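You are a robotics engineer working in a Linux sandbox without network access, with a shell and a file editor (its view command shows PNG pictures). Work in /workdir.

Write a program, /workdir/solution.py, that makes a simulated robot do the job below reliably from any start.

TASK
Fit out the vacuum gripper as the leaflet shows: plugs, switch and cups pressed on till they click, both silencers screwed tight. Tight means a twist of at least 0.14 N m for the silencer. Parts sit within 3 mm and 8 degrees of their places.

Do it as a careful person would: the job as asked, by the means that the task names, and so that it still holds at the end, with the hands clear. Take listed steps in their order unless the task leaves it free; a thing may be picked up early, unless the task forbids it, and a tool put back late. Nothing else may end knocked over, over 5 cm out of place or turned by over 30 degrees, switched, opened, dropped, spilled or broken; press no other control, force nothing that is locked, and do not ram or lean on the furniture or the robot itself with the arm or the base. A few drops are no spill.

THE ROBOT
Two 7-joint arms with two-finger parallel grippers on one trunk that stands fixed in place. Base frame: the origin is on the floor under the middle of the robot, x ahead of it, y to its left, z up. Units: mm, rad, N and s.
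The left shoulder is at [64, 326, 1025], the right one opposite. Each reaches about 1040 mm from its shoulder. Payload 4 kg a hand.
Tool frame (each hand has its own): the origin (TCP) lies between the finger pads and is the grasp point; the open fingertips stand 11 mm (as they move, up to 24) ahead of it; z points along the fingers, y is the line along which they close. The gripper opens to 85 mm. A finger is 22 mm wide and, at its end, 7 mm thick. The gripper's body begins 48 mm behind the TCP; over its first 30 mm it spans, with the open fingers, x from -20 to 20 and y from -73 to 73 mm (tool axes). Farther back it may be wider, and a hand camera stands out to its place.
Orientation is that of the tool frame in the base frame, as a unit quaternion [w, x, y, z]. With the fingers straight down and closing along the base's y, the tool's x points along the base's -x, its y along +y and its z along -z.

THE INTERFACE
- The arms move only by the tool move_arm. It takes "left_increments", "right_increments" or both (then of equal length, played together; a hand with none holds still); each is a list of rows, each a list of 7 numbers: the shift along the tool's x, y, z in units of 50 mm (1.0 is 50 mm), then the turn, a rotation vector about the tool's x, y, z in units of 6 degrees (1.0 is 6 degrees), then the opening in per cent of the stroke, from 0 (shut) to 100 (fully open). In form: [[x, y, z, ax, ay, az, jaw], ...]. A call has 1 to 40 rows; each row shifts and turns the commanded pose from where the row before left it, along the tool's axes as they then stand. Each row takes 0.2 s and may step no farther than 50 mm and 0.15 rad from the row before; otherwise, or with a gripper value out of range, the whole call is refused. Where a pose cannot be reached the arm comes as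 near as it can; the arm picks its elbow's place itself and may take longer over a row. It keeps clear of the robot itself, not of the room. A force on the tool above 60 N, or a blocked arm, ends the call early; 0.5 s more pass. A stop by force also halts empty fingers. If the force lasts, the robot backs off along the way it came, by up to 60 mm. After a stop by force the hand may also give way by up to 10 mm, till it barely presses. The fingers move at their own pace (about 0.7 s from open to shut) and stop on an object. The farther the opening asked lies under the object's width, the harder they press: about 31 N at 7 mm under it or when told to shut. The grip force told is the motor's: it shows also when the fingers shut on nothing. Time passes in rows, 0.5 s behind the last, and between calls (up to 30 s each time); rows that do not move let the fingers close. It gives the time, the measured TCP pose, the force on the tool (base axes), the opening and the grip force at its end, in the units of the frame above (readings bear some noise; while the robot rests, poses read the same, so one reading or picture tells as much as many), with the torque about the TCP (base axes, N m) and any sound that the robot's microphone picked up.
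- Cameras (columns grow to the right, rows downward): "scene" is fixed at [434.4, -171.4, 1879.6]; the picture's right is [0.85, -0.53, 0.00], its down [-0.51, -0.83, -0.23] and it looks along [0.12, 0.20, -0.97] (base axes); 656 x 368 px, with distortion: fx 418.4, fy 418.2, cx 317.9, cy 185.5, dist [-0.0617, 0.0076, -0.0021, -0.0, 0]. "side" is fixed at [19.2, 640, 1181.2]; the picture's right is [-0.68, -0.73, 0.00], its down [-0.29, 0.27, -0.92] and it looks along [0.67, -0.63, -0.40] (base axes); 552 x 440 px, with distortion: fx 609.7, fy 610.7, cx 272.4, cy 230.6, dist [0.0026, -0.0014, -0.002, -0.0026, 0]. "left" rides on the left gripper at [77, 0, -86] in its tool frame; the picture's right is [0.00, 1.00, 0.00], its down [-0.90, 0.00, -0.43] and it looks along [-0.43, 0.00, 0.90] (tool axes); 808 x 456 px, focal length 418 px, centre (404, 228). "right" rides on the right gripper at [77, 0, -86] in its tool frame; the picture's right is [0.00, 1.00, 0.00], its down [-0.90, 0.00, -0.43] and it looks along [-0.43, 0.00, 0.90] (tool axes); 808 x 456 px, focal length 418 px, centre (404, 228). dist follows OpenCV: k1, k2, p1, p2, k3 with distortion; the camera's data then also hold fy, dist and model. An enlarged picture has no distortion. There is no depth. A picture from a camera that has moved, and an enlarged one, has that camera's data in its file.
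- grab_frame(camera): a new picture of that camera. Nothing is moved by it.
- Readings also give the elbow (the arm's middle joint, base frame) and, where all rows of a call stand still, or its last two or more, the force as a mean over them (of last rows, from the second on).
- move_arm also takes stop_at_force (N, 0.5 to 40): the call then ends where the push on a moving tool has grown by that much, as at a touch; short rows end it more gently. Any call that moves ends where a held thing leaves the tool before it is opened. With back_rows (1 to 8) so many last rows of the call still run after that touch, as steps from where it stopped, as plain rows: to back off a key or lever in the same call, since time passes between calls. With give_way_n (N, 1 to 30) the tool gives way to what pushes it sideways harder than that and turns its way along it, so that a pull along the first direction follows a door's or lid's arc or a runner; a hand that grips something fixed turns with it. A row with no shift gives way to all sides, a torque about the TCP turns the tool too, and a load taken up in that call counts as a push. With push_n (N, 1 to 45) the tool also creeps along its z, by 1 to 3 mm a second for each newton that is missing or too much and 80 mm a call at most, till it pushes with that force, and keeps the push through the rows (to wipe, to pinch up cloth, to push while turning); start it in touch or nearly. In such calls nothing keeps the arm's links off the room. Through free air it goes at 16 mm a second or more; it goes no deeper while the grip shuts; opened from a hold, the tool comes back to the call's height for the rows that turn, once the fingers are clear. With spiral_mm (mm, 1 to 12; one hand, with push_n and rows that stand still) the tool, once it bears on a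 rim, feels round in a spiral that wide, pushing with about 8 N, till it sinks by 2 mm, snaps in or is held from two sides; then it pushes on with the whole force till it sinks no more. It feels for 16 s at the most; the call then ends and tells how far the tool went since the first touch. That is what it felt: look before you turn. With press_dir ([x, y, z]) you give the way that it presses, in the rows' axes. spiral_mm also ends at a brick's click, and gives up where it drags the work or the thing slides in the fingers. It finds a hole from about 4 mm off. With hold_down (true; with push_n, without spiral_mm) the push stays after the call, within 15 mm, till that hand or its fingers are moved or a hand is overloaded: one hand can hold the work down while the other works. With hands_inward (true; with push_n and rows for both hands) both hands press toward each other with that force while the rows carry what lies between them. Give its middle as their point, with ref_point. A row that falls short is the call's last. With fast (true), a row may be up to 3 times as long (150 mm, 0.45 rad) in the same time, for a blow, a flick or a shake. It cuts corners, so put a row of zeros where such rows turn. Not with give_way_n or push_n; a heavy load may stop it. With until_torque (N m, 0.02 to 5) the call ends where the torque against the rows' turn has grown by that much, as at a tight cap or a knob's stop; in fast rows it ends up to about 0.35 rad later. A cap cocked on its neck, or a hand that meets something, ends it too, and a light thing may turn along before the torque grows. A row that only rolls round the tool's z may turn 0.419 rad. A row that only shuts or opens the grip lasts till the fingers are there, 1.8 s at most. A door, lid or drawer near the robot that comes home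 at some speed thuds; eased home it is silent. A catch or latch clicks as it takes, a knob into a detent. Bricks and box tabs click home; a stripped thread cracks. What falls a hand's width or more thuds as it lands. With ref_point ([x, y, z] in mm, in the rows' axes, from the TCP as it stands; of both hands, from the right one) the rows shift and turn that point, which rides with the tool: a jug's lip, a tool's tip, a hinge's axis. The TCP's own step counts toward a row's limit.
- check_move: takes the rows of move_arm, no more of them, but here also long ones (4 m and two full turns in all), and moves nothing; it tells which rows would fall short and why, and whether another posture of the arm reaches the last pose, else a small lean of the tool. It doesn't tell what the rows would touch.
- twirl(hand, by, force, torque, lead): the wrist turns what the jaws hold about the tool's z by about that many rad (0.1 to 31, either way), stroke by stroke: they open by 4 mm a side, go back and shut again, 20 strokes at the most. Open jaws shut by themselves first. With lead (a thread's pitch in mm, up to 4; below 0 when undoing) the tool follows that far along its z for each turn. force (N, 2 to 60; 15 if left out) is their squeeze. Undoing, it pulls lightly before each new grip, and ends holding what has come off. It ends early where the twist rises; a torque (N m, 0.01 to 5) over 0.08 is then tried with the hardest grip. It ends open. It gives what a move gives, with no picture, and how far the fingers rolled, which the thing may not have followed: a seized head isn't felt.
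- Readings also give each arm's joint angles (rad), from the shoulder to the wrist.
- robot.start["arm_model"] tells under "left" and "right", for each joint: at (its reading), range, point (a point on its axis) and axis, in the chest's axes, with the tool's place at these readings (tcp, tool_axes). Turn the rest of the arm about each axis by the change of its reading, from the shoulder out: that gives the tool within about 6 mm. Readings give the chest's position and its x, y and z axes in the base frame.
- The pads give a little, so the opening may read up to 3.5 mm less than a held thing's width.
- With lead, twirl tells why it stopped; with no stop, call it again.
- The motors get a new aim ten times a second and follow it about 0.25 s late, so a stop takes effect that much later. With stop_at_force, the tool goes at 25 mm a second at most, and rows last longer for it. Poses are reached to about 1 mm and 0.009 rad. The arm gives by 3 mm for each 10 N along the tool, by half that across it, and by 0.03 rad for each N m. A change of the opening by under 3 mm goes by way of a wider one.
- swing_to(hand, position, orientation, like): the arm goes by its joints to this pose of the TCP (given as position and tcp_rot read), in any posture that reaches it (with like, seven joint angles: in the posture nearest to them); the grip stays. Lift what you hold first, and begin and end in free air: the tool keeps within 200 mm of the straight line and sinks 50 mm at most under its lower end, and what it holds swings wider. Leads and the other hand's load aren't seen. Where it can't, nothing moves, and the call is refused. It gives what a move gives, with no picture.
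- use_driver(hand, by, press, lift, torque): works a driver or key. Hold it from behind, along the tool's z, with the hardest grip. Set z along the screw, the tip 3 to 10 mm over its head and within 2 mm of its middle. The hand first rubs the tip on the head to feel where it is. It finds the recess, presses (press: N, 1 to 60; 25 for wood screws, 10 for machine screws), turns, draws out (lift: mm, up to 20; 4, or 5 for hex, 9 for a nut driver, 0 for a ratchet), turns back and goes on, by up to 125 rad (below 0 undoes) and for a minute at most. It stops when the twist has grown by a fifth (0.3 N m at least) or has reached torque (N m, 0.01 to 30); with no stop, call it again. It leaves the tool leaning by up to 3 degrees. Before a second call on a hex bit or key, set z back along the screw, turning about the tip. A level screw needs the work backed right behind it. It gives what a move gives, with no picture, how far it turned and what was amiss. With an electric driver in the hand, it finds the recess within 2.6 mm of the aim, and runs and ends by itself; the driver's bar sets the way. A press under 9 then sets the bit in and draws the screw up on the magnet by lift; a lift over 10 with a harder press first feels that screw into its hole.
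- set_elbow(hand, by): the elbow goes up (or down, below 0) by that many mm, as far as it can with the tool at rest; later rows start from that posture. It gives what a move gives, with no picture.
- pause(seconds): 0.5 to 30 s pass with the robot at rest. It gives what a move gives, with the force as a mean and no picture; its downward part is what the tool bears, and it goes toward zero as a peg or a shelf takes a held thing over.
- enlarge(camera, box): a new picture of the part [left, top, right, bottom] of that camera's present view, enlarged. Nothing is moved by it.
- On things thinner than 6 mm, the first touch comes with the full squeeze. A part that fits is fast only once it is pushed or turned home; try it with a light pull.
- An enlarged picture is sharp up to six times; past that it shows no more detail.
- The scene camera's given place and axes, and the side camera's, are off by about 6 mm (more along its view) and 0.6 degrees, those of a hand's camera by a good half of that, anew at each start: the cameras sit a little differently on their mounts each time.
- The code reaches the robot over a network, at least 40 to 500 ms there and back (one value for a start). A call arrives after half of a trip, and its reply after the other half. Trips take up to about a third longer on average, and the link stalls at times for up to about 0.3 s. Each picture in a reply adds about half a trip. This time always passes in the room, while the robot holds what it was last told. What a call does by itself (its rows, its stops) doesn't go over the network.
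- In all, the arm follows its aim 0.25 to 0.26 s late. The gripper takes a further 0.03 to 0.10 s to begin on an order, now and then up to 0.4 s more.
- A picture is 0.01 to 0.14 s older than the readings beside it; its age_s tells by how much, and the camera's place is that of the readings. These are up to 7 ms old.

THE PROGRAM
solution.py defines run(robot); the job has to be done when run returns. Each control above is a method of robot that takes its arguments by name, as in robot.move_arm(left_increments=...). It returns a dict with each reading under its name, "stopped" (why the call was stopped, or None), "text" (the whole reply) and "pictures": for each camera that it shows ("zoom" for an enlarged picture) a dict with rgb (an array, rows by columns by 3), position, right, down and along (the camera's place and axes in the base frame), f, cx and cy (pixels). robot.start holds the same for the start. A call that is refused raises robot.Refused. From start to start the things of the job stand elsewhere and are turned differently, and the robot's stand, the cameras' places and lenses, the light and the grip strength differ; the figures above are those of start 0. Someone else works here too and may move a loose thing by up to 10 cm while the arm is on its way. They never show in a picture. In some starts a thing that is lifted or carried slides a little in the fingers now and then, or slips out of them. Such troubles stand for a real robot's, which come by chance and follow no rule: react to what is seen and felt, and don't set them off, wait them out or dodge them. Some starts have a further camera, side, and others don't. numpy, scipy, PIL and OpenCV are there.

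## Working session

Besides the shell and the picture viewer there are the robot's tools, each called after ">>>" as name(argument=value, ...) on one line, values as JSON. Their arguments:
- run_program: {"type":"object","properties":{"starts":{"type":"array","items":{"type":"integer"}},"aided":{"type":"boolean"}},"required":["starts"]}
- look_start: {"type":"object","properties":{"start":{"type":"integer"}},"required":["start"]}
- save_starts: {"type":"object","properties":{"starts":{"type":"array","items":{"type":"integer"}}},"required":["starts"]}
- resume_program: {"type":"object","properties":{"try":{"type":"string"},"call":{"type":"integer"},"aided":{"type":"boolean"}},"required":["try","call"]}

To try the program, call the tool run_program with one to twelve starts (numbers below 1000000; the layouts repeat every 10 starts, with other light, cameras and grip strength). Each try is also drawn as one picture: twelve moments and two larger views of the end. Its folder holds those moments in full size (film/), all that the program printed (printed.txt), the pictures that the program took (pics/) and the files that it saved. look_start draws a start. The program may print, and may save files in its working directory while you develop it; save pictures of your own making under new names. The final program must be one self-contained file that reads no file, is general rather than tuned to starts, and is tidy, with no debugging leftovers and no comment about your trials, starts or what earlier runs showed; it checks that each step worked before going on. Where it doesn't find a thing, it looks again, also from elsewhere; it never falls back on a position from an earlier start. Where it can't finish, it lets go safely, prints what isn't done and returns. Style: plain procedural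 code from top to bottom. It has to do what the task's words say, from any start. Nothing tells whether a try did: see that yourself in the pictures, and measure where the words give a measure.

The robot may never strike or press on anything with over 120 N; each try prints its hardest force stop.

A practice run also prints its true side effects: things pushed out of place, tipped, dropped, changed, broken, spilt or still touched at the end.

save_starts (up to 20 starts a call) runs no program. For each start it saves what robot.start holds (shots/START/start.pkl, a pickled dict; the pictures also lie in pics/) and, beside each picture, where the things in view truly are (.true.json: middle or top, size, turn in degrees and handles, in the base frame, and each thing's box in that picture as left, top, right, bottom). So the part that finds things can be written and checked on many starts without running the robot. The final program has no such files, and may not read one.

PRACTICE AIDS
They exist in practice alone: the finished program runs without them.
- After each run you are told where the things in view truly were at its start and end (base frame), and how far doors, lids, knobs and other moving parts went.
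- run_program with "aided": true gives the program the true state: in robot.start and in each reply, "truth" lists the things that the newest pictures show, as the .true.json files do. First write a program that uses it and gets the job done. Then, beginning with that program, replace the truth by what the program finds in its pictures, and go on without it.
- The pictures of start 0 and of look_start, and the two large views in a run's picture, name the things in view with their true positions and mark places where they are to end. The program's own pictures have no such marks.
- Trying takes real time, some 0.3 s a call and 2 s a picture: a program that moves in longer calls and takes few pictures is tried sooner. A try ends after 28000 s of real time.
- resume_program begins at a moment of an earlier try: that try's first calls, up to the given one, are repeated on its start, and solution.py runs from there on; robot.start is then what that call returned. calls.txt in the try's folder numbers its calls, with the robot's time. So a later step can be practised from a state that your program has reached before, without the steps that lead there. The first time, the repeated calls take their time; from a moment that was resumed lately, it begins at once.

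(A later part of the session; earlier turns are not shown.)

```bash
cd /workdir && cat src/e_find.py src/f_things.py
```

```text
# ---------------------------------------------------------------- finding the body

def spot_body(view):
    """Rough place and turn of the body in a view given in the base frame, from its brass and black bosses."""
    scale = view["f"] / (view["c"][2] - PLATE_HEIGHT)
    logs = np.log(cv2.GaussianBlur(view["rgb"].astype(np.float32), (0, 0), 4 * scale) + 8)
    yellow = (logs[..., 0] + logs[..., 1]) / 2 - logs[..., 2] - np.abs(logs[..., 0] - logs[..., 1] - 0.15) / 2
    light = logs.mean(2)
    relief = yellow - cv2.GaussianBlur(yellow, (0, 0), 15 * scale)
    size = 2 * int(10 * scale) + 1
    rows, columns = np.nonzero((relief == cv2.dilate(relief, np.ones((size, size)))) & (relief > 0.05))
    order = np.argsort(-relief[rows, columns])[:40]
    brass, black = (np.array([(x, y, 0.67 * h) for x, y, _, h, _, c in BOSSES if c == colour]) for colour in ("brass", "black"))
    bare = np.array([(x, y, 0) for x, y in ((-75, 20), (-72, -25), (-15, 20), (-5, -10), (25, -15), (24, -48),
                                            (60, 10), (60, 45), (-55, -50), (-15, 52))])
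    turns = np.array([rot_z(a) for a in np.radians(np.arange(0, 360, 2))])
    best = (0.0, None, None)
    for seed in on_plane(view, np.c_[columns[order], rows[order]], PLATE_HEIGHT + brass[0, 2]):
        for at in seed + square_grid(4, 4):
            on_brass, on_black, on_bare = (project(view, (points - brass[0]) @ turns.transpose(0, 2, 1) + at)
                                           for points in (brass, black, bare))
            bare_yellow, bare_light = look_up(yellow, on_bare, np.nan), look_up(light, on_bare, np.nan)
            yellower = np.minimum(look_up(yellow, on_brass, np.nan) - np.median(bare_yellow, 1)[:, None], 0.5)
            darker = np.minimum(np.median(bare_light, 1)[:, None] - look_up(light, on_black, np.nan), 0.8)
            score = np.nan_to_num(2 * yellower.min(1) + darker.mean(1) + darker.min(1) - 4 * bare_yellow.std(1) - bare_light.std(1))
            k = score.argmax()
            if score[k] > best[0]:
                best = (score[k], at - turns[k] @ brass[0], turns[k])
    return best


def set_frame(hand, origin, axes):
    STATE["frame"][hand] = (origin, axes)
    STATE["aim"][hand] = tool_pose(hand)


def body_guesses():
    """Rough frames of the body: from the scene camera, then from the hands as they turn round."""
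    yield spot_body(make_view(STATE["robot"].start["pictures"]["scene"]))
    yield spot_body(make_view(call("grab_frame", camera="scene")["pictures"]["scene"]))
    for bearing, hand in itertools.product((0, 0.6, -0.6, 1.2), HANDS):
        bearing *= 1 if hand == "left" else -1
        set_frame(hand, np.zeros(3), np.eye(3))
        if swing(hand, shoulder(hand) + rot_z(bearing) @ [560, 0, 140], tool_axes(bearing, 0.55)):
            view = take_view(hand)
            swing(hand, *rest_pose(hand))
            yield spot_body(view)


def aim_camera(hands, target, eye, heading=None):
    """Bring a hand camera near to eye, looking at target. Gives the hand, or None.

    heading is the wanted turn of the picture about the line of sight, from the arm's easiest.
    """
    solids, balls, options = obstacles(), hand_balls(85), []
    for hand in hands:
        outward = unit((target - shoulder_in_cell(hand)) * [1, 1, 0])
        for back, roll in itertools.product(range(-120, 281, 40), np.radians(np.arange(-120, 121, 15))):
            at = eye - back * outward
            along = unit(target - at)
            right = unit(np.cross(along, rot_z(roll) @ outward))
            R = np.stack([right, np.cross(along, right), along], 1) @ CAMERA_AXES.T
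            p = at - R @ CAMERA_AT
            cost = strain(hand, p, R) + abs(back) / 40 + (hand != STATE["busy"]) * 1.5
            cost += 3 * abs(right[1]) if heading is None else 2 * abs(roll - heading)
            options.append((cost, hand, p, R))
    tries = 0
    for cost, hand, p, R in sorted(options, key=lambda option: option[0]):
        if np.isinf(cost) or tries == 3:
            break
        if clearance(hand, p, R, balls, solids) > 25:
            tries += 1
            if travel(hand, p, R):
                return hand
    return None


def fit_frame(hand, views, reaches):
    """Fit the body's frame, and how the camera sits on this hand, to that hand's views. True if they agree."""
    origin, axes = STATE["frame"][hand]

    def frame(x):
        return np.r_[origin[:2] + x[:2], PLATE_HEIGHT + x[2]], axes @ rot_z(x[3] / 1000)

    def arrange(x):
        for view in views:
            place_camera(view, frame(x), x[4:])
        return np.zeros(3), np.eye(3)

    x = np.r_[0, 0, origin[2] - PLATE_HEIGHT, 0, STATE["mount"][hand]]
    x, met = fit_edges(MODELS["body"]["shape"], views, arrange, [5, 5, 0.7, 20, 3, 3, 3, 5, 5, 5], reaches, x)
    if met > 0.5:
        STATE["mount"][hand] = x[4:]
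        set_frame(hand, *frame(x))
    for view in views:
        place_camera(view, STATE["frame"][hand], STATE["mount"][hand])
    return met > 0.5


def calibrate(hand):
    """Look at the body from several sides, and fit this hand's frame to it. Gives the views."""
    views = []
    for heading, eye in ((0, (0, -30, 270)), (0.8, (150, -60, 230)), (-0.8, (-150, -60, 230)), (-1.5, (0, -90, 200))):
        if not aim_camera([hand], np.zeros(3), np.array(eye, float), heading):
            continue
        views.append(take_view(hand))
        if len(views) == 1:
            (origin, axes), shifts = STATE["frame"][hand], square_grid(30, 1.5)
            trials = [(edge_scores(views[0], MODELS["body"]["shape"], np.zeros(3), R, shifts)[0], R) for R in map(rot_z, np.radians(np.arange(-6, 7)))]
            score, R = max(trials, key=lambda trial: trial[0].max())
            set_frame(hand, origin + axes @ shifts[score.argmax()], axes @ R)
        if not fit_frame(hand, views, (6, 4, 3, 2) if len(views) == 1 else (14, 10, 7, 5, 3, 2, 2)):
            return []
    return views if len(views) > 1 else []


def find_body():
    """Settle the cell frame for each hand that can work there. Gives the views taken."""
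    for score, origin, axes in body_guesses():
        if score < 1.2:
            continue
        views, STATE["hands"] = [], []
        for hand in HANDS:
            set_frame(hand, origin, axes)
        for hand in sorted(HANDS, key=lambda hand: np.linalg.norm(shoulder_in_cell(hand))):
            if STATE["hands"]:
                if np.linalg.norm(shoulder_in_cell(hand)) > 940:
                    break
                set_frame(hand, *STATE["frame"][STATE["hands"][0]])
            taken = calibrate(hand) or calibrate(hand)
            if not taken:
                break
            views += taken
            STATE["hands"].append(hand)
        if views:
            return views
        if STATE["busy"]:
            park(STATE["busy"])
    return []


# ---------------------------------------------------------------- finding the loose things

def new_thing(kind, p, R, score=1.0):
    return dict(kind=kind, p=p, R=R, score=score, mounted=False)


def middle_of(thing):
    return thing["p"] + thing["R"] @ MODELS[thing["kind"]]["middle"]


def loose_parts():
    return [thing for thing in STATE["things"] if thing["kind"] in PARTS and not thing["mounted"]]


def hiding_solids():
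    """What may hide a loose part: the higher furniture, the body with what is on it, the nests and the leaflet."""
    furniture = [block(*limits) for limits in FURNITURE if TABLE < limits[5] < 300]
    return furniture + MODELS["body"]["solids"] + solids_of([t for t in STATE["things"] if t["kind"] not in PARTS or t["mounted"]])


def ground(points):
    """The height of what lies under these points: the table, a nest or the body."""
    z = np.full(points.shape[:-1], TABLE)
    for nest in STATE["things"]:
        if nest["kind"] in NESTS:
            z[(np.abs((points - nest["p"]) @ nest["R"])[..., :2] < [57, 54.5]).all(-1)] = NEST_TOP
    z[(np.abs(points[..., :2]) < [124, 74]).all(-1)] = 0
    return z


def resting_ways(kind):
    """The ways in which a part can rest, upright first."""
    if kind == "switch":
        return [np.eye(3), rot_x(np.pi / 2), rot_x(-np.pi / 2), rot_y(np.pi / 2), rot_y(-np.pi / 2), rot_x(np.pi)]
    lying = rot_y(1.32 if kind == "cup" else np.pi / 2)
    return [np.eye(3), lying] + ([rot_x(np.pi)] if kind in ("plug", "silencer", "cup") else [])


def resting_place(kind, R, middle, level):
    """Where the foot of a part is, if it rests at that level with its middle over that point."""
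    model = MODELS[kind]
    return np.r_[(middle - R @ model["middle"])[:2], level - (model["points"] @ R[2]).min()]


def headings(kind, R, step=15):
    round_from_above = kind != "switch" and abs(R[2, 2]) > 0.9
    return [R] if round_from_above else [rot_z(a) @ R for a in np.radians(np.arange(0, 360, step))]


def backed(score, sight):
    """A score, lowered where less than two full views back it."""
    return score * np.sqrt(np.minimum(sight / 2, 1))


def merit(thing):
    """How well a find is borne out. Shiny pins show poorly, and most parts stand upright."""
    standing = thing["R"][2, 2] > 0.9
    return backed(thing["score"], thing["sight"]) + standing * (0.15 if thing["kind"] == "pin" else 0.06)


def refined(thing, views, reaches=(4, 3, 2, 2), slack=3.0):
    """The thing with its pose fitted to the views."""
    kind, middle = thing["kind"], middle_of(thing)
    tilt = 0.002 if kind not in PARTS else 0.03 if abs(thing["R"][2, 2]) < 0.9 else 0.005

    def arrange(x):
        R = rot(x[3:]) @ thing["R"]
        return middle + x[:3] - R @ MODELS[kind]["middle"], R

    turn = 0.1 if len(headings(kind, thing["R"])) > 1 or kind not in PARTS else 1e-4
    p, R = arrange(fit_edges(MODELS[kind]["shape"], views, arrange, [slack, slack, 0.3, tilt, tilt, turn], reaches)[0])
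    score, sight = scores(kind, views, p, R)
    return dict(thing, p=p, R=R, score=score[0], sight=sight[0])


def find_stand(kind, views, around, half, turns):
    """The leaflet or a nest, somewhere round its usual place on the table."""
    shifts, trials = square_grid(half, 4), []
    rough = [shrunk(view, 3) for view in best_views(views, np.array([*around, TABLE]), 4, shifts + [*around, TABLE])]
    for R in map(rot_z, np.radians(turns)):
        score, sight = scores(kind, rough, np.array([*around, TABLE]), R, shifts)
        score *= np.sqrt(sight)
        trials.append((score.max(), shifts[score.argmax()] + [*around, TABLE], R))
    best = sorted(trials, key=lambda trial: -trial[0])[:3]
    found = [refined(refined(new_thing(kind, p, R), rough, (3, 2, 2), 10), views) for _, p, R in best]
    return max(found, key=lambda thing: thing["score"])


def table_grid(step):
    x0, x1, y0, y1 = TABLE_AREA
    x, y = np.meshgrid(np.arange(x0, x1, step), np.arange(y0, y1, step))
    return np.dstack([x, y, np.zeros_like(x)]).astype(float)


def peaks(values, least, size):
    """Rows and columns of the highest local peaks."""
    found = np.argwhere((values >= cv2.dilate(values, np.ones((size, size)))) & (values > least))
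    return found[np.argsort(-values[tuple(found.T)])][:14]


def agreement(views, fields, points):
    """The mean of the fields at these points, over the views that show them."""
    total, sight = np.zeros(points.shape[:-1]), np.zeros(points.shape[:-1])
    for view, field in zip(views, fields):
        pixels = project(view, points)
        seen = look_up(view["cover"], pixels, 999.0) < points[..., 2] + 1
        total += seen * look_up(field, pixels)
        sight += seen
    return total / np.maximum(sight, 1)


def colour_seeds(kind, way, views):
    """Places where the views agree on the part's main colour, if it rests this way."""
    model, colour, grid = MODELS[kind], PARTS[kind]["colour"], table_grid(2.5)
    heights = [(part["points"] @ way[2]).mean() for part in model["shape"] if part["colour"] == colour]
    grid[..., 2] = ground(grid) + heights[-1] - (model["points"] @ way[2]).min()
    agree = agreement(views, [colour_field(view, colour) for view in views], grid)
    return [grid[r, c] for r, c in peaks(cv2.GaussianBlur(agree, (0, 0), np.ptp(model["points"][:, 0]) / 9), 0.28, 9)]


def edge_seeds(kind, way, views):
    """Places where the views show the outline of a colourless part, if it rests this way."""
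    grid, rough = table_grid(2.5), [shrunk(view, 1.5) for view in views]
    grid[..., 2] = ground(grid)
    core = grid + UP * (0.8 * np.ptp(MODELS[kind]["points"] @ way[2]))
    busy = agreement(rough, [cv2.GaussianBlur(np.linalg.norm(edge_field(view), axis=2), (0, 0), 2.5) for view in rough], core)
    best = np.zeros(grid.shape[:2])
    for r, c in itertools.product(*(range(0, size, 32) for size in best.shape)):
        cells = tuple((np.argwhere(busy[r:r + 32, c:c + 32] > 0.33) + [r, c]).T)
        if len(cells[0]):
            tile = grid[cells]
            at, near = tile.mean(0), best_views(rough, tile.mean(0), 4, tile)
            for R in headings(kind, way, 20):
                if R[1, 2] > -1e-6:
                    score, sight = scores(kind, near, resting_place(kind, R, at, at[2]), R, tile - at)
                    best[cells] = np.maximum(best[cells], backed(score, sight))
    return [grid[r, c] for r, c in peaks(best, 0.25, 9)]


def best_views(views, at, count, points=None):
    """The nearest views that show something of these points."""
    points = at + square_grid(10, 10) + 12 * UP if points is None else points + 12 * UP
    return sorted((view for view in views if in_sight(view, points).mean() > 0.12), key=lambda view: np.linalg.norm(view["c"] - at))[:count]


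def part_near(kind, way, views, at, half):
    """The best pose for a part that rests this way near a point."""
    views, trials = best_views(views, at, 5), []
    rough, shifts = [shrunk(view, max(1, view["f"] / np.linalg.norm(view["c"] - at) / 0.7)) for view in views[:3]], square_grid(half, 2)
    for R, level in itertools.product(headings(kind, way), np.unique(ground(at + square_grid(8, 8)))):
        p = resting_place(kind, R, at, level)
        score = scores(kind, rough, p, R, shifts)[0] * (ground(at + shifts) == level)
        trials.append(new_thing(kind, p + shifts[score.argmax()], R, score.max()))
    trials.sort(key=lambda thing: -thing["score"])
    close = [thing for thing in trials[:4] if thing["score"] > trials[0]["score"] - 0.12]
    return max((refined(thing, views) for thing in close), key=lambda thing: thing["score"])


def clashes(thing, solids):
    """Whether a part would claim the same room as the solids."""
    core = MODELS[thing["kind"]]["middle"] * np.linspace(0.3, 1.7, 5)[:, None]
    return gap(np.c_[core @ thing["R"].T + thing["p"], np.full(5, 2.5)], solids) < 0


def missing(kind):
    return sum(step[0] == kind for step in STEPS) - sum(thing["kind"] == kind for thing in STATE["things"])


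def find_parts(views):
    """Add the loose parts that these views show to the known things: clear upright ones first, then the rest."""
    views, found = [behind(view, hiding_solids()) for view in views], []

    def search(kinds, upright):
        clear = [behind(view, solids_of(loose_parts())) for view in views]
        for kind in filter(missing, kinds):
            for way in resting_ways(kind)[:1] if upright else resting_ways(kind)[1:]:
                seeds = (edge_seeds if kind == "pin" else colour_seeds)(kind, way, clear)
                found.extend(part_near(kind, way, clear, seed, 8 if upright else 12) for seed in seeds)

    def accept(least):
        for thing in sorted(found, key=lambda thing: -merit(thing)):
            taken = [solid for solid in obstacles() if np.linalg.norm((solid[0] - thing["p"])[:2]) > 2.5 or solid[0, 2] != NEST_TOP + 6]
            if merit(thing) > least and missing(thing["kind"]) and not clashes(thing, taken):
                STATE["things"].append(thing)

    for kinds in (("cup", "plug", "cartridge", "switch"), ("silencer", "sleeve"), ("pin",)):
        for upright in (True, False):
            search(kinds, upright)
            accept(SURE)
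    accept(0.33)
    return found


def find_things(views):
    """Forget where the loose things were, and find them in these views."""
    STATE["things"] = [thing for thing in STATE["things"] if thing["mounted"]]
    clear = [behind(view, hiding_solids()) for view in views]
    stands = [find_stand("leaflet", clear, (-30, 230), 150, np.arange(-36, 37, 2))]
    stands += [find_stand(kind, clear, (x, -39), 110, np.arange(-44, 45, 4)) for kind, x in zip(NESTS, (-235, 235))]
    STATE["things"] += [thing for thing in stands if thing["score"] > 0.3]
    return find_parts(views)


def survey(views, refit=False):
    """Look over the whole table and find the loose things; from further places if some are missing or doubtful."""
    views = list(views)
    for places in VIEWPOINTS:
        for eye, target in places:
            hand = aim_camera(STATE["hands"], np.array([*target, TABLE]), np.array(eye, float))
            if hand:
                views.append(take_view(hand))
        for hand in STATE["hands"] if refit else ():
            fit_frame(hand, [view for view in views if view["hand"] == hand], (4, 3, 2, 2))
        find_things(views)
        if not any(map(missing, PARTS)) and all(merit(thing) > SURE for thing in loose_parts()):
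            break
```

```bash
cd /workdir && cat src/g_plan.py
```

```text
# ---------------------------------------------------------------- planning grips

def grips(kind, crosswise=False):
    """Ways to hold a part, best first; crosswise ones only serve to turn it. hold is the part's pose in the tool frame."""
    low, high = PARTS[kind]["grip"]
    leans = (90, -90, 70, -70, 110, -110, 135, -135) if crosswise else (0, 10, -10, 20, -20, 30, -30, -34, 38, -38, 45, -45, 52)
    found = []
    for quarter, lean in itertools.product(range(4 if kind == "switch" else 1), leans):
        width = 42 if quarter % 2 else PARTS[kind]["width"]
        R, tip = tool_axes(quarter * np.pi / 2, np.radians(lean)).T, fingertip(width)
        for aside, depth in itertools.product((0, -4, 4, -8, 8), (2, 4, 6, 9, 12, 15)):
            p = np.array([aside, 0, tip - depth]) - (high - 9) * R[:, 2]
            axis = p + np.outer(np.arange(low, high, 0.5), R[:, 2])
            contact = ((np.abs(axis[:, 0]) < 11) & (axis[:, 2] < tip)).sum() / 2
            if contact >= 8.5 and (kind != "cup" or depth >= 6):
                cost = abs(abs(lean) - 90) / 20 + 0.2 * max(0, 9 - depth) if crosswise else abs(lean) / (20 if lean > 0 else 14)
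                cost += 0.15 * max(0, 21 - contact) + 0.012 * aside ** 2 + 0.3 * (quarter % 2)
                found.append(dict(cost=cost, family=(quarter, lean), hold=(p, R), width=width))
    return sorted(found, key=lambda grip: grip["cost"])


def tool_for(p, R, hold):
    """The tool's pose that puts a part, held so, at this pose."""
    axes = R @ hold[1].T
    return p - axes @ hold[0], axes


def easiest_turns(hand, kind, p, R, hold):
    """The part's poses that look alike, with what they cost the arm, easiest first."""
    alike = [R] if kind == "switch" else [R @ rot_z(a) for a in np.radians(np.arange(0, 360, 15))]
    options = [(strain(hand, *tool_for(p, axes, hold)) + 10 * max(0, 0.65 + (axes @ hold[1][2])[2]), axes)
               for axes in alike if abs((axes @ hold[1][1])[2]) < 0.15 and (axes @ hold[1][2])[2] < -0.5]
    return sorted((option for option in options if np.isfinite(option[0])), key=lambda option: option[0])


def ways_out(hand, p, R, balls):
    """Ways from a pose up to cruising height, each a cost and a list of poses: straight up, slanting, or round the shoulder."""
    rise = max(CRUISE - moved_balls(balls, p, R)[:, 2].min(), 15)
    yield 0, [(p + rise * UP, R)]
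    if -0.99 < R[2, 2] < -0.5 and p[2] < 0:
        for direction in (unit(UP - R[:, 2]), -R[:, 2]):
            yield 0.3, [(p + rise * direction / direction[2], R)]
        for via, aside in itertools.product((p - 50 * R[:, 2], p - 20 * R[:, 2]), (0, 0.25, -0.25)):
            raised = (rise + p[2] - via[2]) / np.linalg.norm((via - shoulder_in_cell(hand))[:2])
            yield 0.6, [(via, R), arm_places(hand, joints(hand, via, R) + [aside, -raised, 0, 0, 0, 0])[1:]]


def room_along(hand, way, balls, load, solids):
    """The hand's least room on a way through these poses; 0 where it is too tight, for the hand or its load."""
    least, near = 99.0, solids[distances(way[0][0][None], solids)[:, 0] < 170]
    for (p, R), (end, end_axes), spare in zip(way, way[1:], (-1.5, 5)):
        if np.isinf(strain(hand, end, end_axes)):
            return 0.0
        for share in np.linspace(0, 1, 9) ** 1.6:
            at, axes = p + share * (end - p), rot(share * rotvec(end_axes @ R.T)) @ R
            least = min(least, clearance(hand, at, axes, balls, solids))
            if least < LEAST_ROOM or np.abs(end - p)[:2].max() > 1 and gap(moved_balls(load, at, axes), near) < spare:
                return 0.0
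    return least


def best_access(hand, kind, p, turns, grip, solids, bound=np.inf):
    """The cheapest way for the hand to be at a part's place with this grip, and to get there and away."""
    best, load = None, load_balls(kind, grip["hold"])
    shut, opened = hand_balls(grip["width"]), {play: hand_balls(grip["width"] + play) for play in (12, 6)}
    for effort, axes in turns:
        if effort >= bound:
            break
        at, R = tool_for(p, axes, grip["hold"])
        room_shut = min(clearance(hand, at, R, shut, solids), 5)
        if room_shut < LEAST_ROOM or effort + 0.5 * (5 - room_shut) >= bound:
            continue
        for play, balls in opened.items():
            if clearance(hand, at, R, balls, solids) < LEAST_ROOM:
                continue
            for cost, way in ways_out(hand, at, R, np.vstack([balls, load])):
                cost += effort + (play < 12) * 0.8
                if cost + 0.5 * (5 - room_shut) < bound:
                    room = room_along(hand, [(at, R)] + way, balls, load, solids)
                    cost += 0.5 * (5 - min(room, room_shut))
                    if room and cost < bound:
                        bound, best = cost, dict(cost=cost, p=at, R=R, way=way, opening=grip["width"] + play, part_axes=axes)
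    return best


def plan_transfer(thing, goals, bound=np.inf, crosswise=False, ignored=()):
    """The cheapest hand and grip that take a part from where it is to one of the goals (place and axes)."""
    kind, solids, best, turns = thing["kind"], obstacles(thing, *ignored), None, {}
    for grip, hand in itertools.product(grips(kind, crosswise), STATE["hands"]):
        key = (hand, grip["family"])
        if key not in turns:
            turns[key] = [easiest_turns(hand, kind, p, R, grip["hold"]) for p, R in [(thing["p"], thing["R"])] + goals]
        here, *there = turns[key]
        if not here or not any(there):
            continue
        cost = grip["cost"] + 0.7 * (hand != STATE["busy"])
        easiest = min(options[0][0] for options in there if options)
        pick = best_access(hand, kind, thing["p"], here, grip, solids, bound - cost - easiest - 0.1)
        for goal, options in zip(goals, there) if pick else ():
            place = best_access(hand, kind, goal[0], options, grip, solids, bound - cost - pick["cost"] - 0.1)
            if place:
                bound = cost + pick["cost"] + place["cost"]
                best = dict(cost=bound, thing=thing, hand=hand, grip=grip, pick=pick, goal=goal)
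    return best


def free_spots(thing, distance, count):
    """Roomy places on the table, about that far from the shoulders, where a part can be set down; each with the arm's bearing."""
    points = np.array([(x, y, TABLE + 12) for x in range(-320, 421, 20) for y in range(-160, 141, 20)], float)
    room = distances(points, obstacles(thing)[1:]).min(0)
    shoulders = [shoulder_in_cell(hand) for hand in STATE["hands"]]
    away = np.max([np.linalg.norm((points - at)[:, :2], axis=1) for at in shoulders], 0)
    cost = np.abs(away - distance) / 8 - np.minimum(room, 75) + np.abs(points[:, 0]) / 15
    cost += 99 * (np.linalg.norm((points - thing["p"])[:, :2], axis=1) < 90) + 99 * (room < 30)
    spots = []
    for point in points[np.argsort(cost)]:
        if len(spots) < count and all(np.linalg.norm(point - spot) > 80 for spot, _ in spots):
            outward = point - min(shoulders, key=lambda at: np.linalg.norm(at - point))
            spots.append((point, np.arctan2(outward[1], outward[0])))
    return spots


def upright_goals(thing):
    """Poses in which a part stands free on the table."""
    kind = thing["kind"]
    turns = np.radians(np.arange(0, 360, 45 if kind == "switch" else 360))
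    return [(resting_place(kind, R, spot, TABLE), R) for spot, bearing in free_spots(thing, 560, 3) for R in map(rot_z, bearing + turns)]


def lying_goals(thing):
    """Poses in which a part lies on the table with its top toward the arm, so that a slanting grip can stand it up."""
    kind, onward = thing["kind"], upright_goals(thing)
    ways = [way for way in resting_ways(kind) if abs(way[2, 2]) < 0.9]
    for (spot, bearing), turn, way in itertools.product(free_spots(thing, 620, 10), (0, 0.6, -0.6), ways):
        R = rot_z(bearing + turn + np.pi - np.arctan2(way[1, 2], way[0, 2])) @ way
        p = resting_place(kind, R, spot, TABLE)
        if plan_transfer(dict(thing, p=p, R=R), onward, 9, ignored=[thing]):
            yield p, R


def plan_staging(thing, ignored=()):
    """A plan to stand a part up in a free place, or else to lay it down so that it can be stood up."""
    plan = plan_transfer(thing, upright_goals(thing), ignored=ignored)
    if not plan and thing["R"][2, 2] < 0.9:
        for goal in itertools.islice(lying_goals(thing), 6):
            plan = plan_transfer(thing, [goal], crosswise=True, ignored=ignored)
            if plan:
                break
    return plan


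def plan_step(kind, seat):
    """What to do next to get a part of this kind to its seat: take it there, restage it, or clear a neighbour away."""
    candidates = sorted((thing for thing in loose_parts() if thing["kind"] == kind), key=lambda thing: np.linalg.norm(thing["p"] - seat))
    best = None
    for thing in candidates:
        best = plan_transfer(thing, [(seat, np.eye(3))], best["cost"] - 1 if best else 13) or best
    if best:
        return dict(best, to_seat=True)
    for plan in filter(None, map(plan_staging, candidates)):
        return dict(plan, to_seat=False)
    for thing in candidates:
        others = sorted((other for other in loose_parts() if other is not thing), key=lambda other: np.linalg.norm(other["p"] - thing["p"]))
        near = [other for other in others if np.linalg.norm(other["p"] - thing["p"]) < 120]
        if near and plan_staging(thing, near):
            for plan in filter(None, map(plan_staging, near)):
                return dict(plan, to_seat=False)
    return None


def plan_strokes(thing):
    """The hand, grip and range of turns (from the first, clockwise) for screwing a silencer down."""
    solids, best, step = obstacles(thing), None, np.radians(10)
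    for grip, hand in itertools.product(grips("silencer"), STATE["hands"]):
        if abs((grip["hold"][0] + 35 * grip["hold"][1][:, 2])[0]) > 1 or best and grip["cost"] > best["cost"]:
            continue
        balls = np.vstack([hand_balls(grip["width"]), hand_balls(grip["width"] + 10)])
        poses = [tool_for(thing["p"] - 2 * UP, rot_z(-k * step), grip["hold"]) for k in range(36)]
        efforts = np.array([strain(hand, p, R) + (0 if clearance(hand, p, R, balls, solids) > 3 else np.inf) for p, R in poses])
        for first, count in itertools.product(range(36), range(5, 23, 2)):
            cost = grip["cost"] + 0.5 * efforts.take(range(first - 1, first + count + 2), mode="wrap").max() + 25 / count
            cost += 0.7 * (hand != STATE["busy"])
            if cost < (best["cost"] if best else np.inf):
                way = next(ways_out(hand, *poses[first], balls))[1]
                if room_along(hand, [poses[first]] + way, balls, balls[:0], solids):
                    best = dict(cost=cost, hand=hand, grip=grip, first=-first * step, sweep=count * step, way=way)
    return best
```

```bash
cd /workdir && cat src/h_work.py src/z_run.py src/dev_tail.py
```

```text
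# ---------------------------------------------------------------- taking a part

def forget(thing):
    """A part isn't where it was thought to be: the table has to be looked over anew."""
    STATE["things"] = [other for other in STATE["things"] if other is not thing]
    STATE["stale"] = True
    if STATE["held"] is thing:
        STATE["held"] = None


def among_others(view, thing):
    """The view, knowing what else may hide this thing."""
    others = [other for other in STATE["things"] if other is not thing and other is not STATE["held"]]
    furniture = [block(*limits) for limits in FURNITURE if TABLE < limits[5] < 300]
    near = [other for other in others if other["kind"] in PARTS and np.linalg.norm(other["p"] - thing["p"]) < 120]
    return behind(view, furniture + MODELS["body"]["solids"] + solids_of(near + [other for other in others if other["kind"] in NESTS]))


def neighbours_stay(view, thing):
    """Whether the other loose things round this one still stand where they were."""
    for other in STATE["things"]:
        if other is not thing and not other["mounted"] and np.linalg.norm(other["p"] - thing["p"]) < (180 if other["kind"] in PARTS else 400):
            score, sight = scores(other["kind"], [among_others(view, other)], other["p"], other["R"], square_grid(4, 1))
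            if sight.mean() > (0.7 if other["kind"] in PARTS else 0.3) and score.max() < 0.35 * other["score"]:
                return False
    return True


def found_again(view, thing):
    """Correct a loose part's pose from a close view. False if it isn't there."""
    view, kind = among_others(view, thing), thing["kind"]
    rough, shifts = shrunk(view, max(1, view["f"] / np.linalg.norm(view["c"] - thing["p"]) / 1.5)), square_grid(8, 1)
    trials = []
    for R in [thing["R"]] if len(headings(kind, thing["R"])) == 1 else [rot_z(a) @ thing["R"] for a in (0, 0.12, -0.12, 0.24, -0.24)]:
        p = middle_of(thing) - R @ MODELS[kind]["middle"]
        score = scores(kind, [rough], p, R, shifts)[0] - 0.005 * np.linalg.norm(shifts, axis=1)
        trials.append(dict(thing, p=p + shifts[score.argmax()], R=R, score=score.max()))
    seen = refined(max(trials, key=lambda trial: trial["score"]), [view], (6, 4, 3, 2))
    if seen["score"] < 0.25 or seen["sight"] < 0.2:
        return False
    thing.update(p=seen["p"], R=seen["R"])
    return True


def leave(hand, way):
    """Take the hand out along the part of this way that lies above it."""
    STATE["aim"][hand] = (tool_pose(hand)[0], STATE["aim"][hand][1])
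    return follow(hand, [pose for pose in way if pose[0][2] > tool_pose(hand)[0][2]], step=15)


def pick(plan):
    """Take a part as planned, and lift it. True if the hand holds it."""
    hand, thing, grip, access = plan["hand"], plan["thing"], plan["grip"], plan["pick"]
    way, spin = access["way"], thing["R"].T @ access["part_axes"]
    set_jaw(hand, access["opening"])
    if not travel(hand, *way[-1]):
        STATE["stale"] = True
        return False
    outward = unit(way[0][0] - access["p"])
    height = (MODELS[thing["kind"]]["points"] @ thing["R"][2]).max() + thing["p"][2]
    lowest = moved_balls(hand_balls(access["opening"]), access["p"], access["R"])[:, 2].min()
    above = outward * min((height + 6 - lowest) / outward[2], np.linalg.norm(way[0][0] - access["p"]))
    for close in (False, True):
        view = take_view(hand, middle_of(thing), 110) if close else take_view(hand)
        if not (found_again(view, thing) and (close or STATE["fresh"] or neighbours_stay(view, thing))):
            STATE["doubts"].append(view)
            STATE["stale"] = True
            leave(hand, way)
            return False
        p, R = tool_for(thing["p"], thing["R"] @ spin, grip["hold"])
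        if np.linalg.norm(p - access["p"]) > 2.5 and clearance(hand, p, R, hand_balls(access["opening"]), obstacles(thing)) < LEAST_ROOM / 2:
            leave(hand, way)
            return False
        arrived = follow(hand, [(p + above, R)] if close else way[-2::-1] + [(p + above, R)], stop_at_force=8)
        if arrived and close:
            settle(hand, p + above, R, 0.6)
            arrived = move(hand, p, R, step=4, stop_at_force=8) or np.linalg.norm(tool_pose(hand)[0] - p) < 2
        if not arrived:
            STATE["stale"] = True
            leave(hand, way)
            return False
    STATE.update(fresh=False, doubts=[])
    if abs(set_jaw(hand, 0) - grip["width"]) > 3.5:
        set_jaw(hand, access["opening"])
        leave(hand, way)
        forget(thing)
        return False
    thing.update(hold=grip["hold"], width=grip["width"])
    STATE["held"] = thing
    leave(hand, [(at + p - access["p"], axes) for at, axes in way])
    return still_held(hand)


def still_held(hand):
    """Whether the part is still in the fingers; if not, the hand opens and rises."""
    if holding(hand):
        return True
    if STATE["held"]:
        forget(STATE["held"])
        p, R = tool_pose(hand)
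        if p[0] < 280:
            leave(hand, [(np.r_[p[:2], CRUISE + 30], R)])
        set_jaw(hand, 40)
    return False


def held_pose(hand, hold):
    p, R = tool_pose(hand)
    return p + R @ hold[0], R @ hold[1]


def measure_hold(hand, view):
    """Find how the held part sits in the fingers, where it may have slid or pivoted. Gives how well that fits the view."""
    held = STATE["held"]
    kind, pad = held["kind"], np.array([0, 0, fingertip(held["width"]) - 8])

    def changed(x):
        return pad + rot(x[3:]) @ (held["hold"][0] - pad) + x[:3], rot(x[3:]) @ held["hold"][1]

    def fitted(x, spread, reaches):
        x = fit_edges(MODELS[kind]["shape"], [view], lambda x: held_pose(hand, changed(x)), spread, reaches, x)[0]
        return scores(kind, [view], *held_pose(hand, changed(x)))[0][0], x

    score, x = fitted(None, [1, 0.5, 1, 0.005, 0.02, 0.005], (6, 4, 3, 2))
    rough, slides, trials = shrunk(view, 3), square_grid(14, 1)[:, [0, 2, 1]], []
    for pivot in np.radians(np.arange(-60, 61, 5)):
        values, sight = scores(kind, [rough], *held_pose(hand, changed(np.r_[0, 0, 0, 0, pivot, 0])), slides @ tool_pose(hand)[1].T)
        values = values * np.sqrt(np.minimum(sight / 0.4, 1)) - 0.003 * np.linalg.norm(slides, axis=1) - 0.08 * abs(pivot)
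        trials.append((values.max(), np.r_[slides[values.argmax()], 0, pivot, 0]))
    for _, guess in sorted(trials, key=lambda trial: -trial[0])[:3]:
        other_score, other = fitted(guess, [6, 0.5, 6, 0.01, 0.25, 0.01], (6, 4, 3, 3, 2, 2))
        if other_score - 0.05 > score:
            score, x = other_score - 0.05, other
    held["hold"] = changed(x)
    return score


def body_shift(view, in_front):
    """How far the body seems to lie from its place in this view."""
    view = behind(view, solids_of(in_front + [thing for thing in STATE["things"] if thing["mounted"]]))
    x, _ = fit_edges(MODELS["body"]["shape"], [view], lambda x: (np.r_[x, 0], np.eye(3)), [1.5, 1.5], (9, 6, 4, 3, 2))
    return np.r_[x, 0]


def bring(hand, goal, hover):
    """Carry the held part to that height over a pose, and see there how it sits. Gives the way of access and the view."""
    held = STATE["held"]
    for _ in range(3):
        turns = easiest_turns(hand, held["kind"], *goal, held["hold"])
        access = best_access(hand, held["kind"], goal[0], turns, held, obstacles())
        if not access or not travel(hand, *access["way"][-1]) or not still_held(hand):
            break
        outward = unit(access["way"][0][0] - access["p"])
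        follow(hand, access["way"][-2::-1] + [(access["p"] + outward * hover / outward[2], access["R"])], stop_at_force=5)
        if not still_held(hand):
            break
        view = take_view(hand, held_pose(hand, held["hold"])[0] + 5 * UP, 100)
        measure_hold(hand, view)
        p, R = tool_for(goal[0], access["part_axes"], held["hold"])
        if np.linalg.norm(p - access["p"]) < 3 and np.linalg.norm(rotvec(R @ access["R"].T)) < 0.07:
            return dict(access, p=p, R=R), view
        leave(hand, access["way"])
    still_held(hand)
    return None, None


# ---------------------------------------------------------------- putting a part down or in

def let_go(hand, opening):
    """Take the load off the held part, and open the fingers."""
    for _ in range(4):
        push = force(hand)
        if np.linalg.norm(push) < 2.5:
            break
        nudge(hand, push / [8, 8, 3.5])
    set_jaw(hand, opening)
    STATE["held"] = None


def set_down(hand, goals):
    """Set the held part down on the table, in the first of these poses that the hand can reach."""
    thing = STATE["held"]
    for goal in goals:
        access, _ = bring(hand, goal, 15)
        if not STATE["held"]:
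            return
        if access:
            move(hand, access["p"] + 4 * UP, access["R"], step=4, stop_at_force=4)
            move(hand, access["p"] - 3 * UP, step=0.7, stop_at_force=2.5)
            if still_held(hand):
                p, R = held_pose(hand, thing["hold"])
                let_go(hand, access["opening"])
                thing.update(p=np.r_[p[:2], goal[0][2]], R=access["part_axes"])
                leave(hand, access["way"])
            return
    spot, bearing = free_spots(thing, 560, 1)[0]
    if travel(hand, spot + 150 * UP, tool_axes(bearing, 0)):
        move(hand, spot, step=4, stop_at_force=4)
    let_go(hand, thing["width"] + 14)
    nudge(hand, UP * max(0, CRUISE + 30 - tool_pose(hand)[0][2]))
    forget(thing)


def clicked():
    """Whether the last click heard was that of a part going home."""
    clicks = [sound for sound in STATE["sounds"] if "snap" in sound or "click" in sound or "pop" in sound]
    return bool(clicks) and "pop" not in clicks[-1]


def press_home(hand, part, p, R, depth):
    """Lower the held part into its seat, which is that deep, till the tool is at p. True if it went home."""
    def height():
        return tool_pose(hand)[0][2] - p[2]

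    STATE["sounds"] = []
    if move(hand, p + (depth + 2) * UP, R, step=3, stop_at_force=5):
        settle(hand, p + (depth + 2) * UP, R, 0.3)
        move(hand, p - UP, step=1.5, stop_at_force=4)
    if holding(hand) and not clicked() and height() > depth - 2.5:
        play(hand, [row(hand)] * 2, push_n=10, spiral_mm=3, press_dir=(-R[2]).tolist())
        STATE["aim"][hand] = (tool_pose(hand)[0], R)
    for _ in range(40):
        push = force(hand)
        if clicked() or not holding(hand) or height() > depth - 2.5:
            break
        if not part["clicks"] and height() < 2 and push[2] > 3:
            return True
        if push[2] > part["press"] or height() < -6:
            break
        nudge(hand, np.r_[push[:2] / 10 * (np.linalg.norm(push[:2]) > 2), -1.2])
    return clicked() if part["clicks"] else holding(hand) and height() < 2


def height_in_seat(hand, kind, seat, depth):
    """How high over its seat a part of this kind is seen to sit there; None if there is none."""
    thing = new_thing(kind, seat, np.eye(3))
    view = take_view(hand, seat + 20 * UP, 120)
    rises = np.arange(-3, depth + 3, 0.5)
    shift = body_shift(view, [thing])
    view = behind(view, MODELS["body"]["solids"] + solids_of([other for other in STATE["things"] if other["mounted"]]))
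    score, _ = scores(kind, [view], seat + shift, np.eye(3), np.outer(rises, UP))
    return rises[score.argmax()] if score.max() > 0.3 else None


def mount(hand, seat, depth):
    """Put the held part in its seat. True if it is there and let go."""
    thing = STATE["held"]
    kind, part = thing["kind"], PARTS[thing["kind"]]
    for _ in range(4):
        access, view = bring(hand, (seat, np.eye(3)), depth + 12)
        if not access:
            return False
        p, R = held_pose(hand, thing["hold"])
        shift = body_shift(view, [dict(thing, p=p, R=R)])
        home = press_home(hand, part, access["p"] + shift, access["R"], depth)
        if not home and holding(hand):
            home = not nudge(hand, (depth + 12) * UP, step=2, stop_at_force=12) and part["clicks"]
            if not home and holding(hand):
                continue
        let_go(hand, access["opening"])
        forget_later = not home
        STATE["things"] = [other for other in STATE["things"] if other is not thing]
        move(hand, access["p"] + 30 * UP, access["R"], step=8)
        rise = height_in_seat(hand, kind, seat, depth)
        leave(hand, access["way"])
        if rise is None:
            forget(thing)
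            return False
        thing.update(p=seat + rise * UP, R=np.eye(3), mounted=clicked() if part["clicks"] else rise < 2.5)
        STATE["things"].append(thing)
        if thing["mounted"]:
            thing["p"] = seat
        return thing["mounted"]
    leave(hand, access["way"])
    return False


def fit_part(kind, seat, depth):
    """Get a part of this kind into its seat. Gives it, or None."""
    for _ in range(12):
        if STATE["stale"]:
            survey(STATE["doubts"])
            STATE.update(stale=False, fresh=True)
        plan = plan_step(kind, seat)
        if not plan:
            if STATE["fresh"]:
                return None
            STATE["stale"] = True
        elif pick(plan):
            thing, hand = plan["thing"], plan["hand"]
            if plan["to_seat"] and mount(hand, seat, depth):
                return thing
            if STATE["held"]:
                set_down(hand, itertools.chain([] if plan["to_seat"] else [plan["goal"]], upright_goals(thing)))
    return None


# ---------------------------------------------------------------- screwing

def twist(hand, centre):
    """The torque against a clockwise turn about the upright through centre."""
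    torque = STATE["frame"][hand][1].T @ reading(hand, "wrist_torque")
    return (torque + np.cross(tool_pose(hand)[0] - centre, force(hand)))[2]


def turn_about(hand, centre, angle, lead=0.0, **options):
    """Turn the hand about the upright through centre, rising by lead for each full turn. True if nothing stopped it."""
    p, R = STATE["aim"][hand]
    count = int(np.ceil(abs(angle) / 0.14))

    def pose(a):
        return centre + rot_z(a) @ (p - centre) + UP * lead * a / (2 * np.pi), rot_z(a) @ R

    STATE["aim"][hand] = pose(angle)
    stroke = row(hand, R.T @ (pose(angle / count)[0] - p), R[2] * angle / count)
    return play(hand, [stroke] * count + [row(hand)], **options)[1]


def screw_tight(thing):
    """Screw a silencer down, stroke by stroke, till it is tight."""
    plan = plan_strokes(thing)
    if not plan:
        return False
    hand, grip = plan["hand"], plan["grip"]
    opening, first = grip["width"] + 10, rot_z(plan["first"])
    set_jaw(hand, opening)
    if not travel(hand, *plan["way"][-1]):
        return False
    p, R = tool_for(thing["p"], first, grip["hold"])
    move(hand, p + 25 * UP, R, stop_at_force=8)
    centre = thing["p"] + body_shift(take_view(hand, thing["p"] + 20 * UP, 120), [])
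    tight, turned = False, 0.0
    while not tight and turned < 60:
        p, R = tool_for(centre - UP * PITCH * turned / (2 * np.pi), first, grip["hold"])
        if not move(hand, p, R, step=4, stop_at_force=10):
            break
        settle(hand, p, R, 0.5)
        if abs(set_jaw(hand, 0) - grip["width"]) > 3.5:
            break
        angle = 0.0
        while not tight and angle < plan["sweep"] - 0.05:
            rest(hand)
            load = twist(hand, centre)
            tight = load > TIGHT
            if not tight:
                by = plan["sweep"] - angle if load < 0.06 else 0.02
                turn_about(hand, centre, -min(by, 0.4), PITCH, until_torque=0.1)
                angle = (-rotvec(STATE["aim"][hand][1] @ R.T)[2] + 0.5) % (2 * np.pi) - 0.5
        turned += angle
        set_jaw(hand, opening)
        if not tight:
            turn_about(hand, centre, angle)
    set_jaw(hand, opening)
    thing["p"] = thing["p"] - UP * PITCH * turned / (2 * np.pi)
    p, R = tool_pose(hand)
    leave(hand, [(np.r_[p[:2], plan["way"][-1][0][2]], R)])
    return tight


# ---------------------------------------------------------------- the job

def prepare(robot):
    STATE.update(robot=robot, readings=dict(robot.start), sounds=[], things=[], doubts=[], busy=None, held=None, hands=[],
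                 stale=False, fresh=True, aim={}, frame={}, jaw=dict.fromkeys(HANDS, 85.0), mount=dict.fromkeys(HANDS, np.zeros(6)))
    for hand in HANDS:
        set_frame(hand, np.zeros(3), np.eye(3))
        p, R = tool_pose(hand)
        move(hand, p + UP * max(0, 1120 - p[2]))
    for hand in HANDS + HANDS:
        if np.linalg.norm(tool_pose(hand)[0] - rest_pose(hand)[0]) > 10:
            swing(hand, *rest_pose(hand))


def run(robot):
    prepare(robot)
    views, steps = find_body(), list(STEPS)
    if views:
        survey(views, refit=True)
    while views and steps:
        kind, seat, mouth = steps[0]
        thing = fit_part(kind, np.array(seat, float), mouth - seat[2])
        if not thing or kind == "silencer" and not screw_tight(thing):
            break
        steps.pop(0)
    if STATE["busy"]:
        park(STATE["busy"])
    print("Not done: " + ", ".join(step[0] for step in steps) if steps else "Done.")


# ================= DEV ONLY =================
import pickle, time, traceback
np.set_printoptions(precision=2, suppress=True, linewidth=200)
DEVLOG = []
TRACE = []
def tr(*a):
    TRACE.append(' '.join(str(x) for x in a).replace('np.float64', ''))
def note(*a):
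    tr('>>', *a)
def short(R): return 'y%.0f l%.0f' % (np.degrees(np.arctan2(R[0, 1], -R[1, 1])), np.degrees(np.arcsin(np.clip(R[2, 0], -1, 1))))
_call = call
def call(control, **kw):
    try:
        r = _call(control, **kw)
    except Exception as e:
        tr('  !!', control, 'refused', str(e)[:300]); raise
    STATE['n'] = STATE.get('n', 0) + 1
    if control in ('move_arm', 'swing_to', 'twirl', 'set_elbow'):
        h = kw.get('hand') or ('left' if 'left_increments' in kw else 'right')
        p, R = tool_pose(h); A = STATE['frame'][h][1]
        o = {k: v for k, v in kw.items() if 'increments' not in k and k not in ('hand', 'position', 'orientation', 'like', 'press_dir')}
        e = {k: (v[:110] if isinstance(v, str) else v) for k, v in r.items() if v is not None and not k.startswith(('left_', 'right_', 'chest', 'text', 'pictures', 'truth', 'stopped in', 'stops so')) and 'allow' not in k and k != 't'}
        if 'stopped' in e: e['stopped'] = e['stopped'].replace('stopped in ', '').replace('the force on the tool changed by as much as was asked', 'TOUCH').split('; the comm')[0]
        extra = ' dq %s' % np.round(np.array(r[h + '_joint angles']) - kw['like'], 2) if control == 'swing_to' else ' F %s T %s' % (np.round(A.T @ r[h + '_ft_force'], 1), np.round(A.T @ r[h + '_wrist_torque'], 2))
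        tr('  #%d t%.1f %s %s' % (STATE['n'], r['t'], control[:2], h[0]), np.round(p, 1), short(R), 'op', r[h + '_opening'], extra, o or '', e or '')
    elif r.get('heard'): tr('  heard', r['heard'])
    return r
_make_view = make_view
def make_view(picture, hand=None):
    v = _make_view(picture, hand)
    v['id'] = len(DEVLOG)
    tr('  view', v['id'], 'call', STATE.get('n'))
    DEVLOG.append(dict(picture={**picture, 'rgb': cv2.imencode('.jpg', picture['rgb'], [cv2.IMWRITE_JPEG_QUALITY, 97, cv2.IMWRITE_JPEG_SAMPLING_FACTOR, cv2.IMWRITE_JPEG_SAMPLING_FACTOR_444])[1]}, hand=hand, n=STATE.get('n'), frame=dict(STATE['frame']), mount=dict(STATE['mount']),
                       readings={k: x for k, x in STATE['readings'].items() if k.startswith(('left_', 'right_')) or k in ('t', 'truth')},
                       things=[dict(t) for t in STATE['things']], held=STATE['held'] and dict(STATE['held']), busy=STATE['busy'], hands=list(STATE['hands'])))
    return v
def true_near(kind, p, hand):
    o, A = STATE['frame'][hand]; best = None
    for t in STATE['readings'].get('truth') or []:
        if kind in t['name'] and 'centre' in t:
            c = A.T @ (np.array(t['centre']) - o)
            if best is None or np.linalg.norm(c - p) < np.linalg.norm(best[0] - p): best = (c, t.get('tilt'))
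    return '' if best is None else 'TRUE-EST %s tilt %s' % (np.round(best[0] - p, 1), best[1])
def wrap(name, after):
    f = globals()[name]
    def g(*a, **k):
        before = STATE.get('held') and dict(STATE['held'])
        r = f(*a, **k)
        try: after(r, before, *a, **k)
        except Exception: tr(traceback.format_exc())
        return r
    globals()[name] = g
_fit_edges = fit_edges
def fit_edges(shape, views, arrange, spread, reaches, x=None):
    x, met = _fit_edges(shape, views, arrange, spread, reaches, x)
    STATE['met'] = met
    if len(spread) == 10: tr('  calib', len(views), x, 'met %.2f' % met)
    return x, met
_refined = refined
def refined(*a, **k):
    STATE['last'] = _refined(*a, **k); return STATE['last']
_scores = scores
def scores(*a, **k):
    STATE['lastscores'] = _scores(*a, **k); return STATE['lastscores']
wrap('spot_body', lambda r, b, v: tr('  spot', r[0], r[1]))
wrap('find_things', lambda r, b, v: note('things', len(v), 'views; missing', {k: missing(k) for k in PARTS if missing(k)}, ' '.join('%s%s%s:%.2f' % (t['kind'][:3], t['p'][:2].round().astype(int), '' if t['R'][2, 2] > .9 else 'L', merit(t)) for t in STATE['things'] if not t['mounted'])))
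wrap('plan_step', lambda r, b, kind, seat: note('PLAN call', STATE['n'], kind, seat, r and (r['thing']['kind'], r['thing']['p'].round(), r['hand'], r['grip']['family'], r['grip']['hold'][0].round(1), 'c%.1f' % r['cost'], 'seat' if r['to_seat'] else 'STAGE %s' % r['goal'][0].round())))
wrap('found_again', lambda r, b, v, t: note('found', r, t['kind'], t['p'].round(1), 'score %.2f sight %.2f' % (STATE['last']['score'], STATE['last']['sight']), true_near(t['kind'], middle_of(t), v['hand'])))
wrap('neighbours_stay', lambda r, b, v, t: r or note('NEIGHBOUR MOVED', STATE['lastscores'][0].max(), STATE['lastscores'][1].mean()))
def _mh(r, b, hand, v):
    t = STATE['held']; p, R = held_pose(hand, t['hold'])
    note('hold score %.2f' % r, 'd', (t['hold'][0] - b['hold'][0]).round(1), 'turn', np.degrees(rotvec(t['hold'][1] @ b['hold'][1].T)).round(1), true_near(t['kind'], p + R @ MODELS[t['kind']]['middle'], hand))
wrap('measure_hold', _mh)
wrap('body_shift', lambda r, b, *a: note('shift', r[:2], 'met %.2f' % STATE['met']))
wrap('press_home', lambda r, b, hand, part, p, R, depth: note('home', r, 'off', (tool_pose(hand)[0] - p).round(1), STATE['sounds']))
wrap('height_in_seat', lambda r, b, hand, kind, seat, d: note('rise', r, 'score %.2f' % STATE['lastscores'][0].max(), true_near(kind, seat + MODELS[kind]['middle'], hand)))
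wrap('twist', lambda r, b, *a: tr('     twist %.3f' % r))
wrap('plan_strokes', lambda r, b, t: note('STROKES call', STATE['n'], r and (r['hand'], r['grip']['family'], r['grip']['hold'][0].round(1), r['sweep'])))
wrap('screw_tight', lambda r, b, t: note('SCREWED', r, t['p']))
wrap('forget', lambda r, b, t: note('FORGET', t['kind']))
wrap('pick', lambda r, b, p: r or note('PICK FAILED'))
wrap('travel', lambda r, b, *a: r or note('TRAVEL FAILED'))
def snapshot():
    STATE['snaps'].append((STATE['n'], pickle.dumps({k: v for k, v in STATE.items() if k not in ('robot', 'snaps', 'doubts', 'readings', 'last', 'lastscores')})))
_fit_part = fit_part
def fit_part(*a):
    snapshot(); return _fit_part(*a)
_screw = screw_tight
def screw_tight(*a):
    snapshot(); return _screw(*a)
_run = run
def run(robot):
    t0 = time.process_time()
    STATE['snaps'] = []
    try:
        _run(robot)
    except Exception:
        print(traceback.format_exc()[-1500:]); tr(traceback.format_exc())
    finally:
        print('cpu %.0f calls %d views %d t %.0f' % (time.process_time() - t0, STATE.get('n', 0), len(DEVLOG), STATE['readings']['t']), {k: sum(k in x for x in TRACE) for k in ('PLAN call', 'STAGE', 'FORGET', 'FAILED', 'NEIGHBOUR', '>> things', 'spiral_mm', 'home False') if any(k in x for x in TRACE)})
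        open('trace.txt', 'w').write('\n'.join(TRACE) + '\n')
        pickle.dump(dict(log=DEVLOG, frame=STATE['frame'], mount=STATE['mount'], snaps=STATE['snaps']), open('log.pkl', 'wb'))
```

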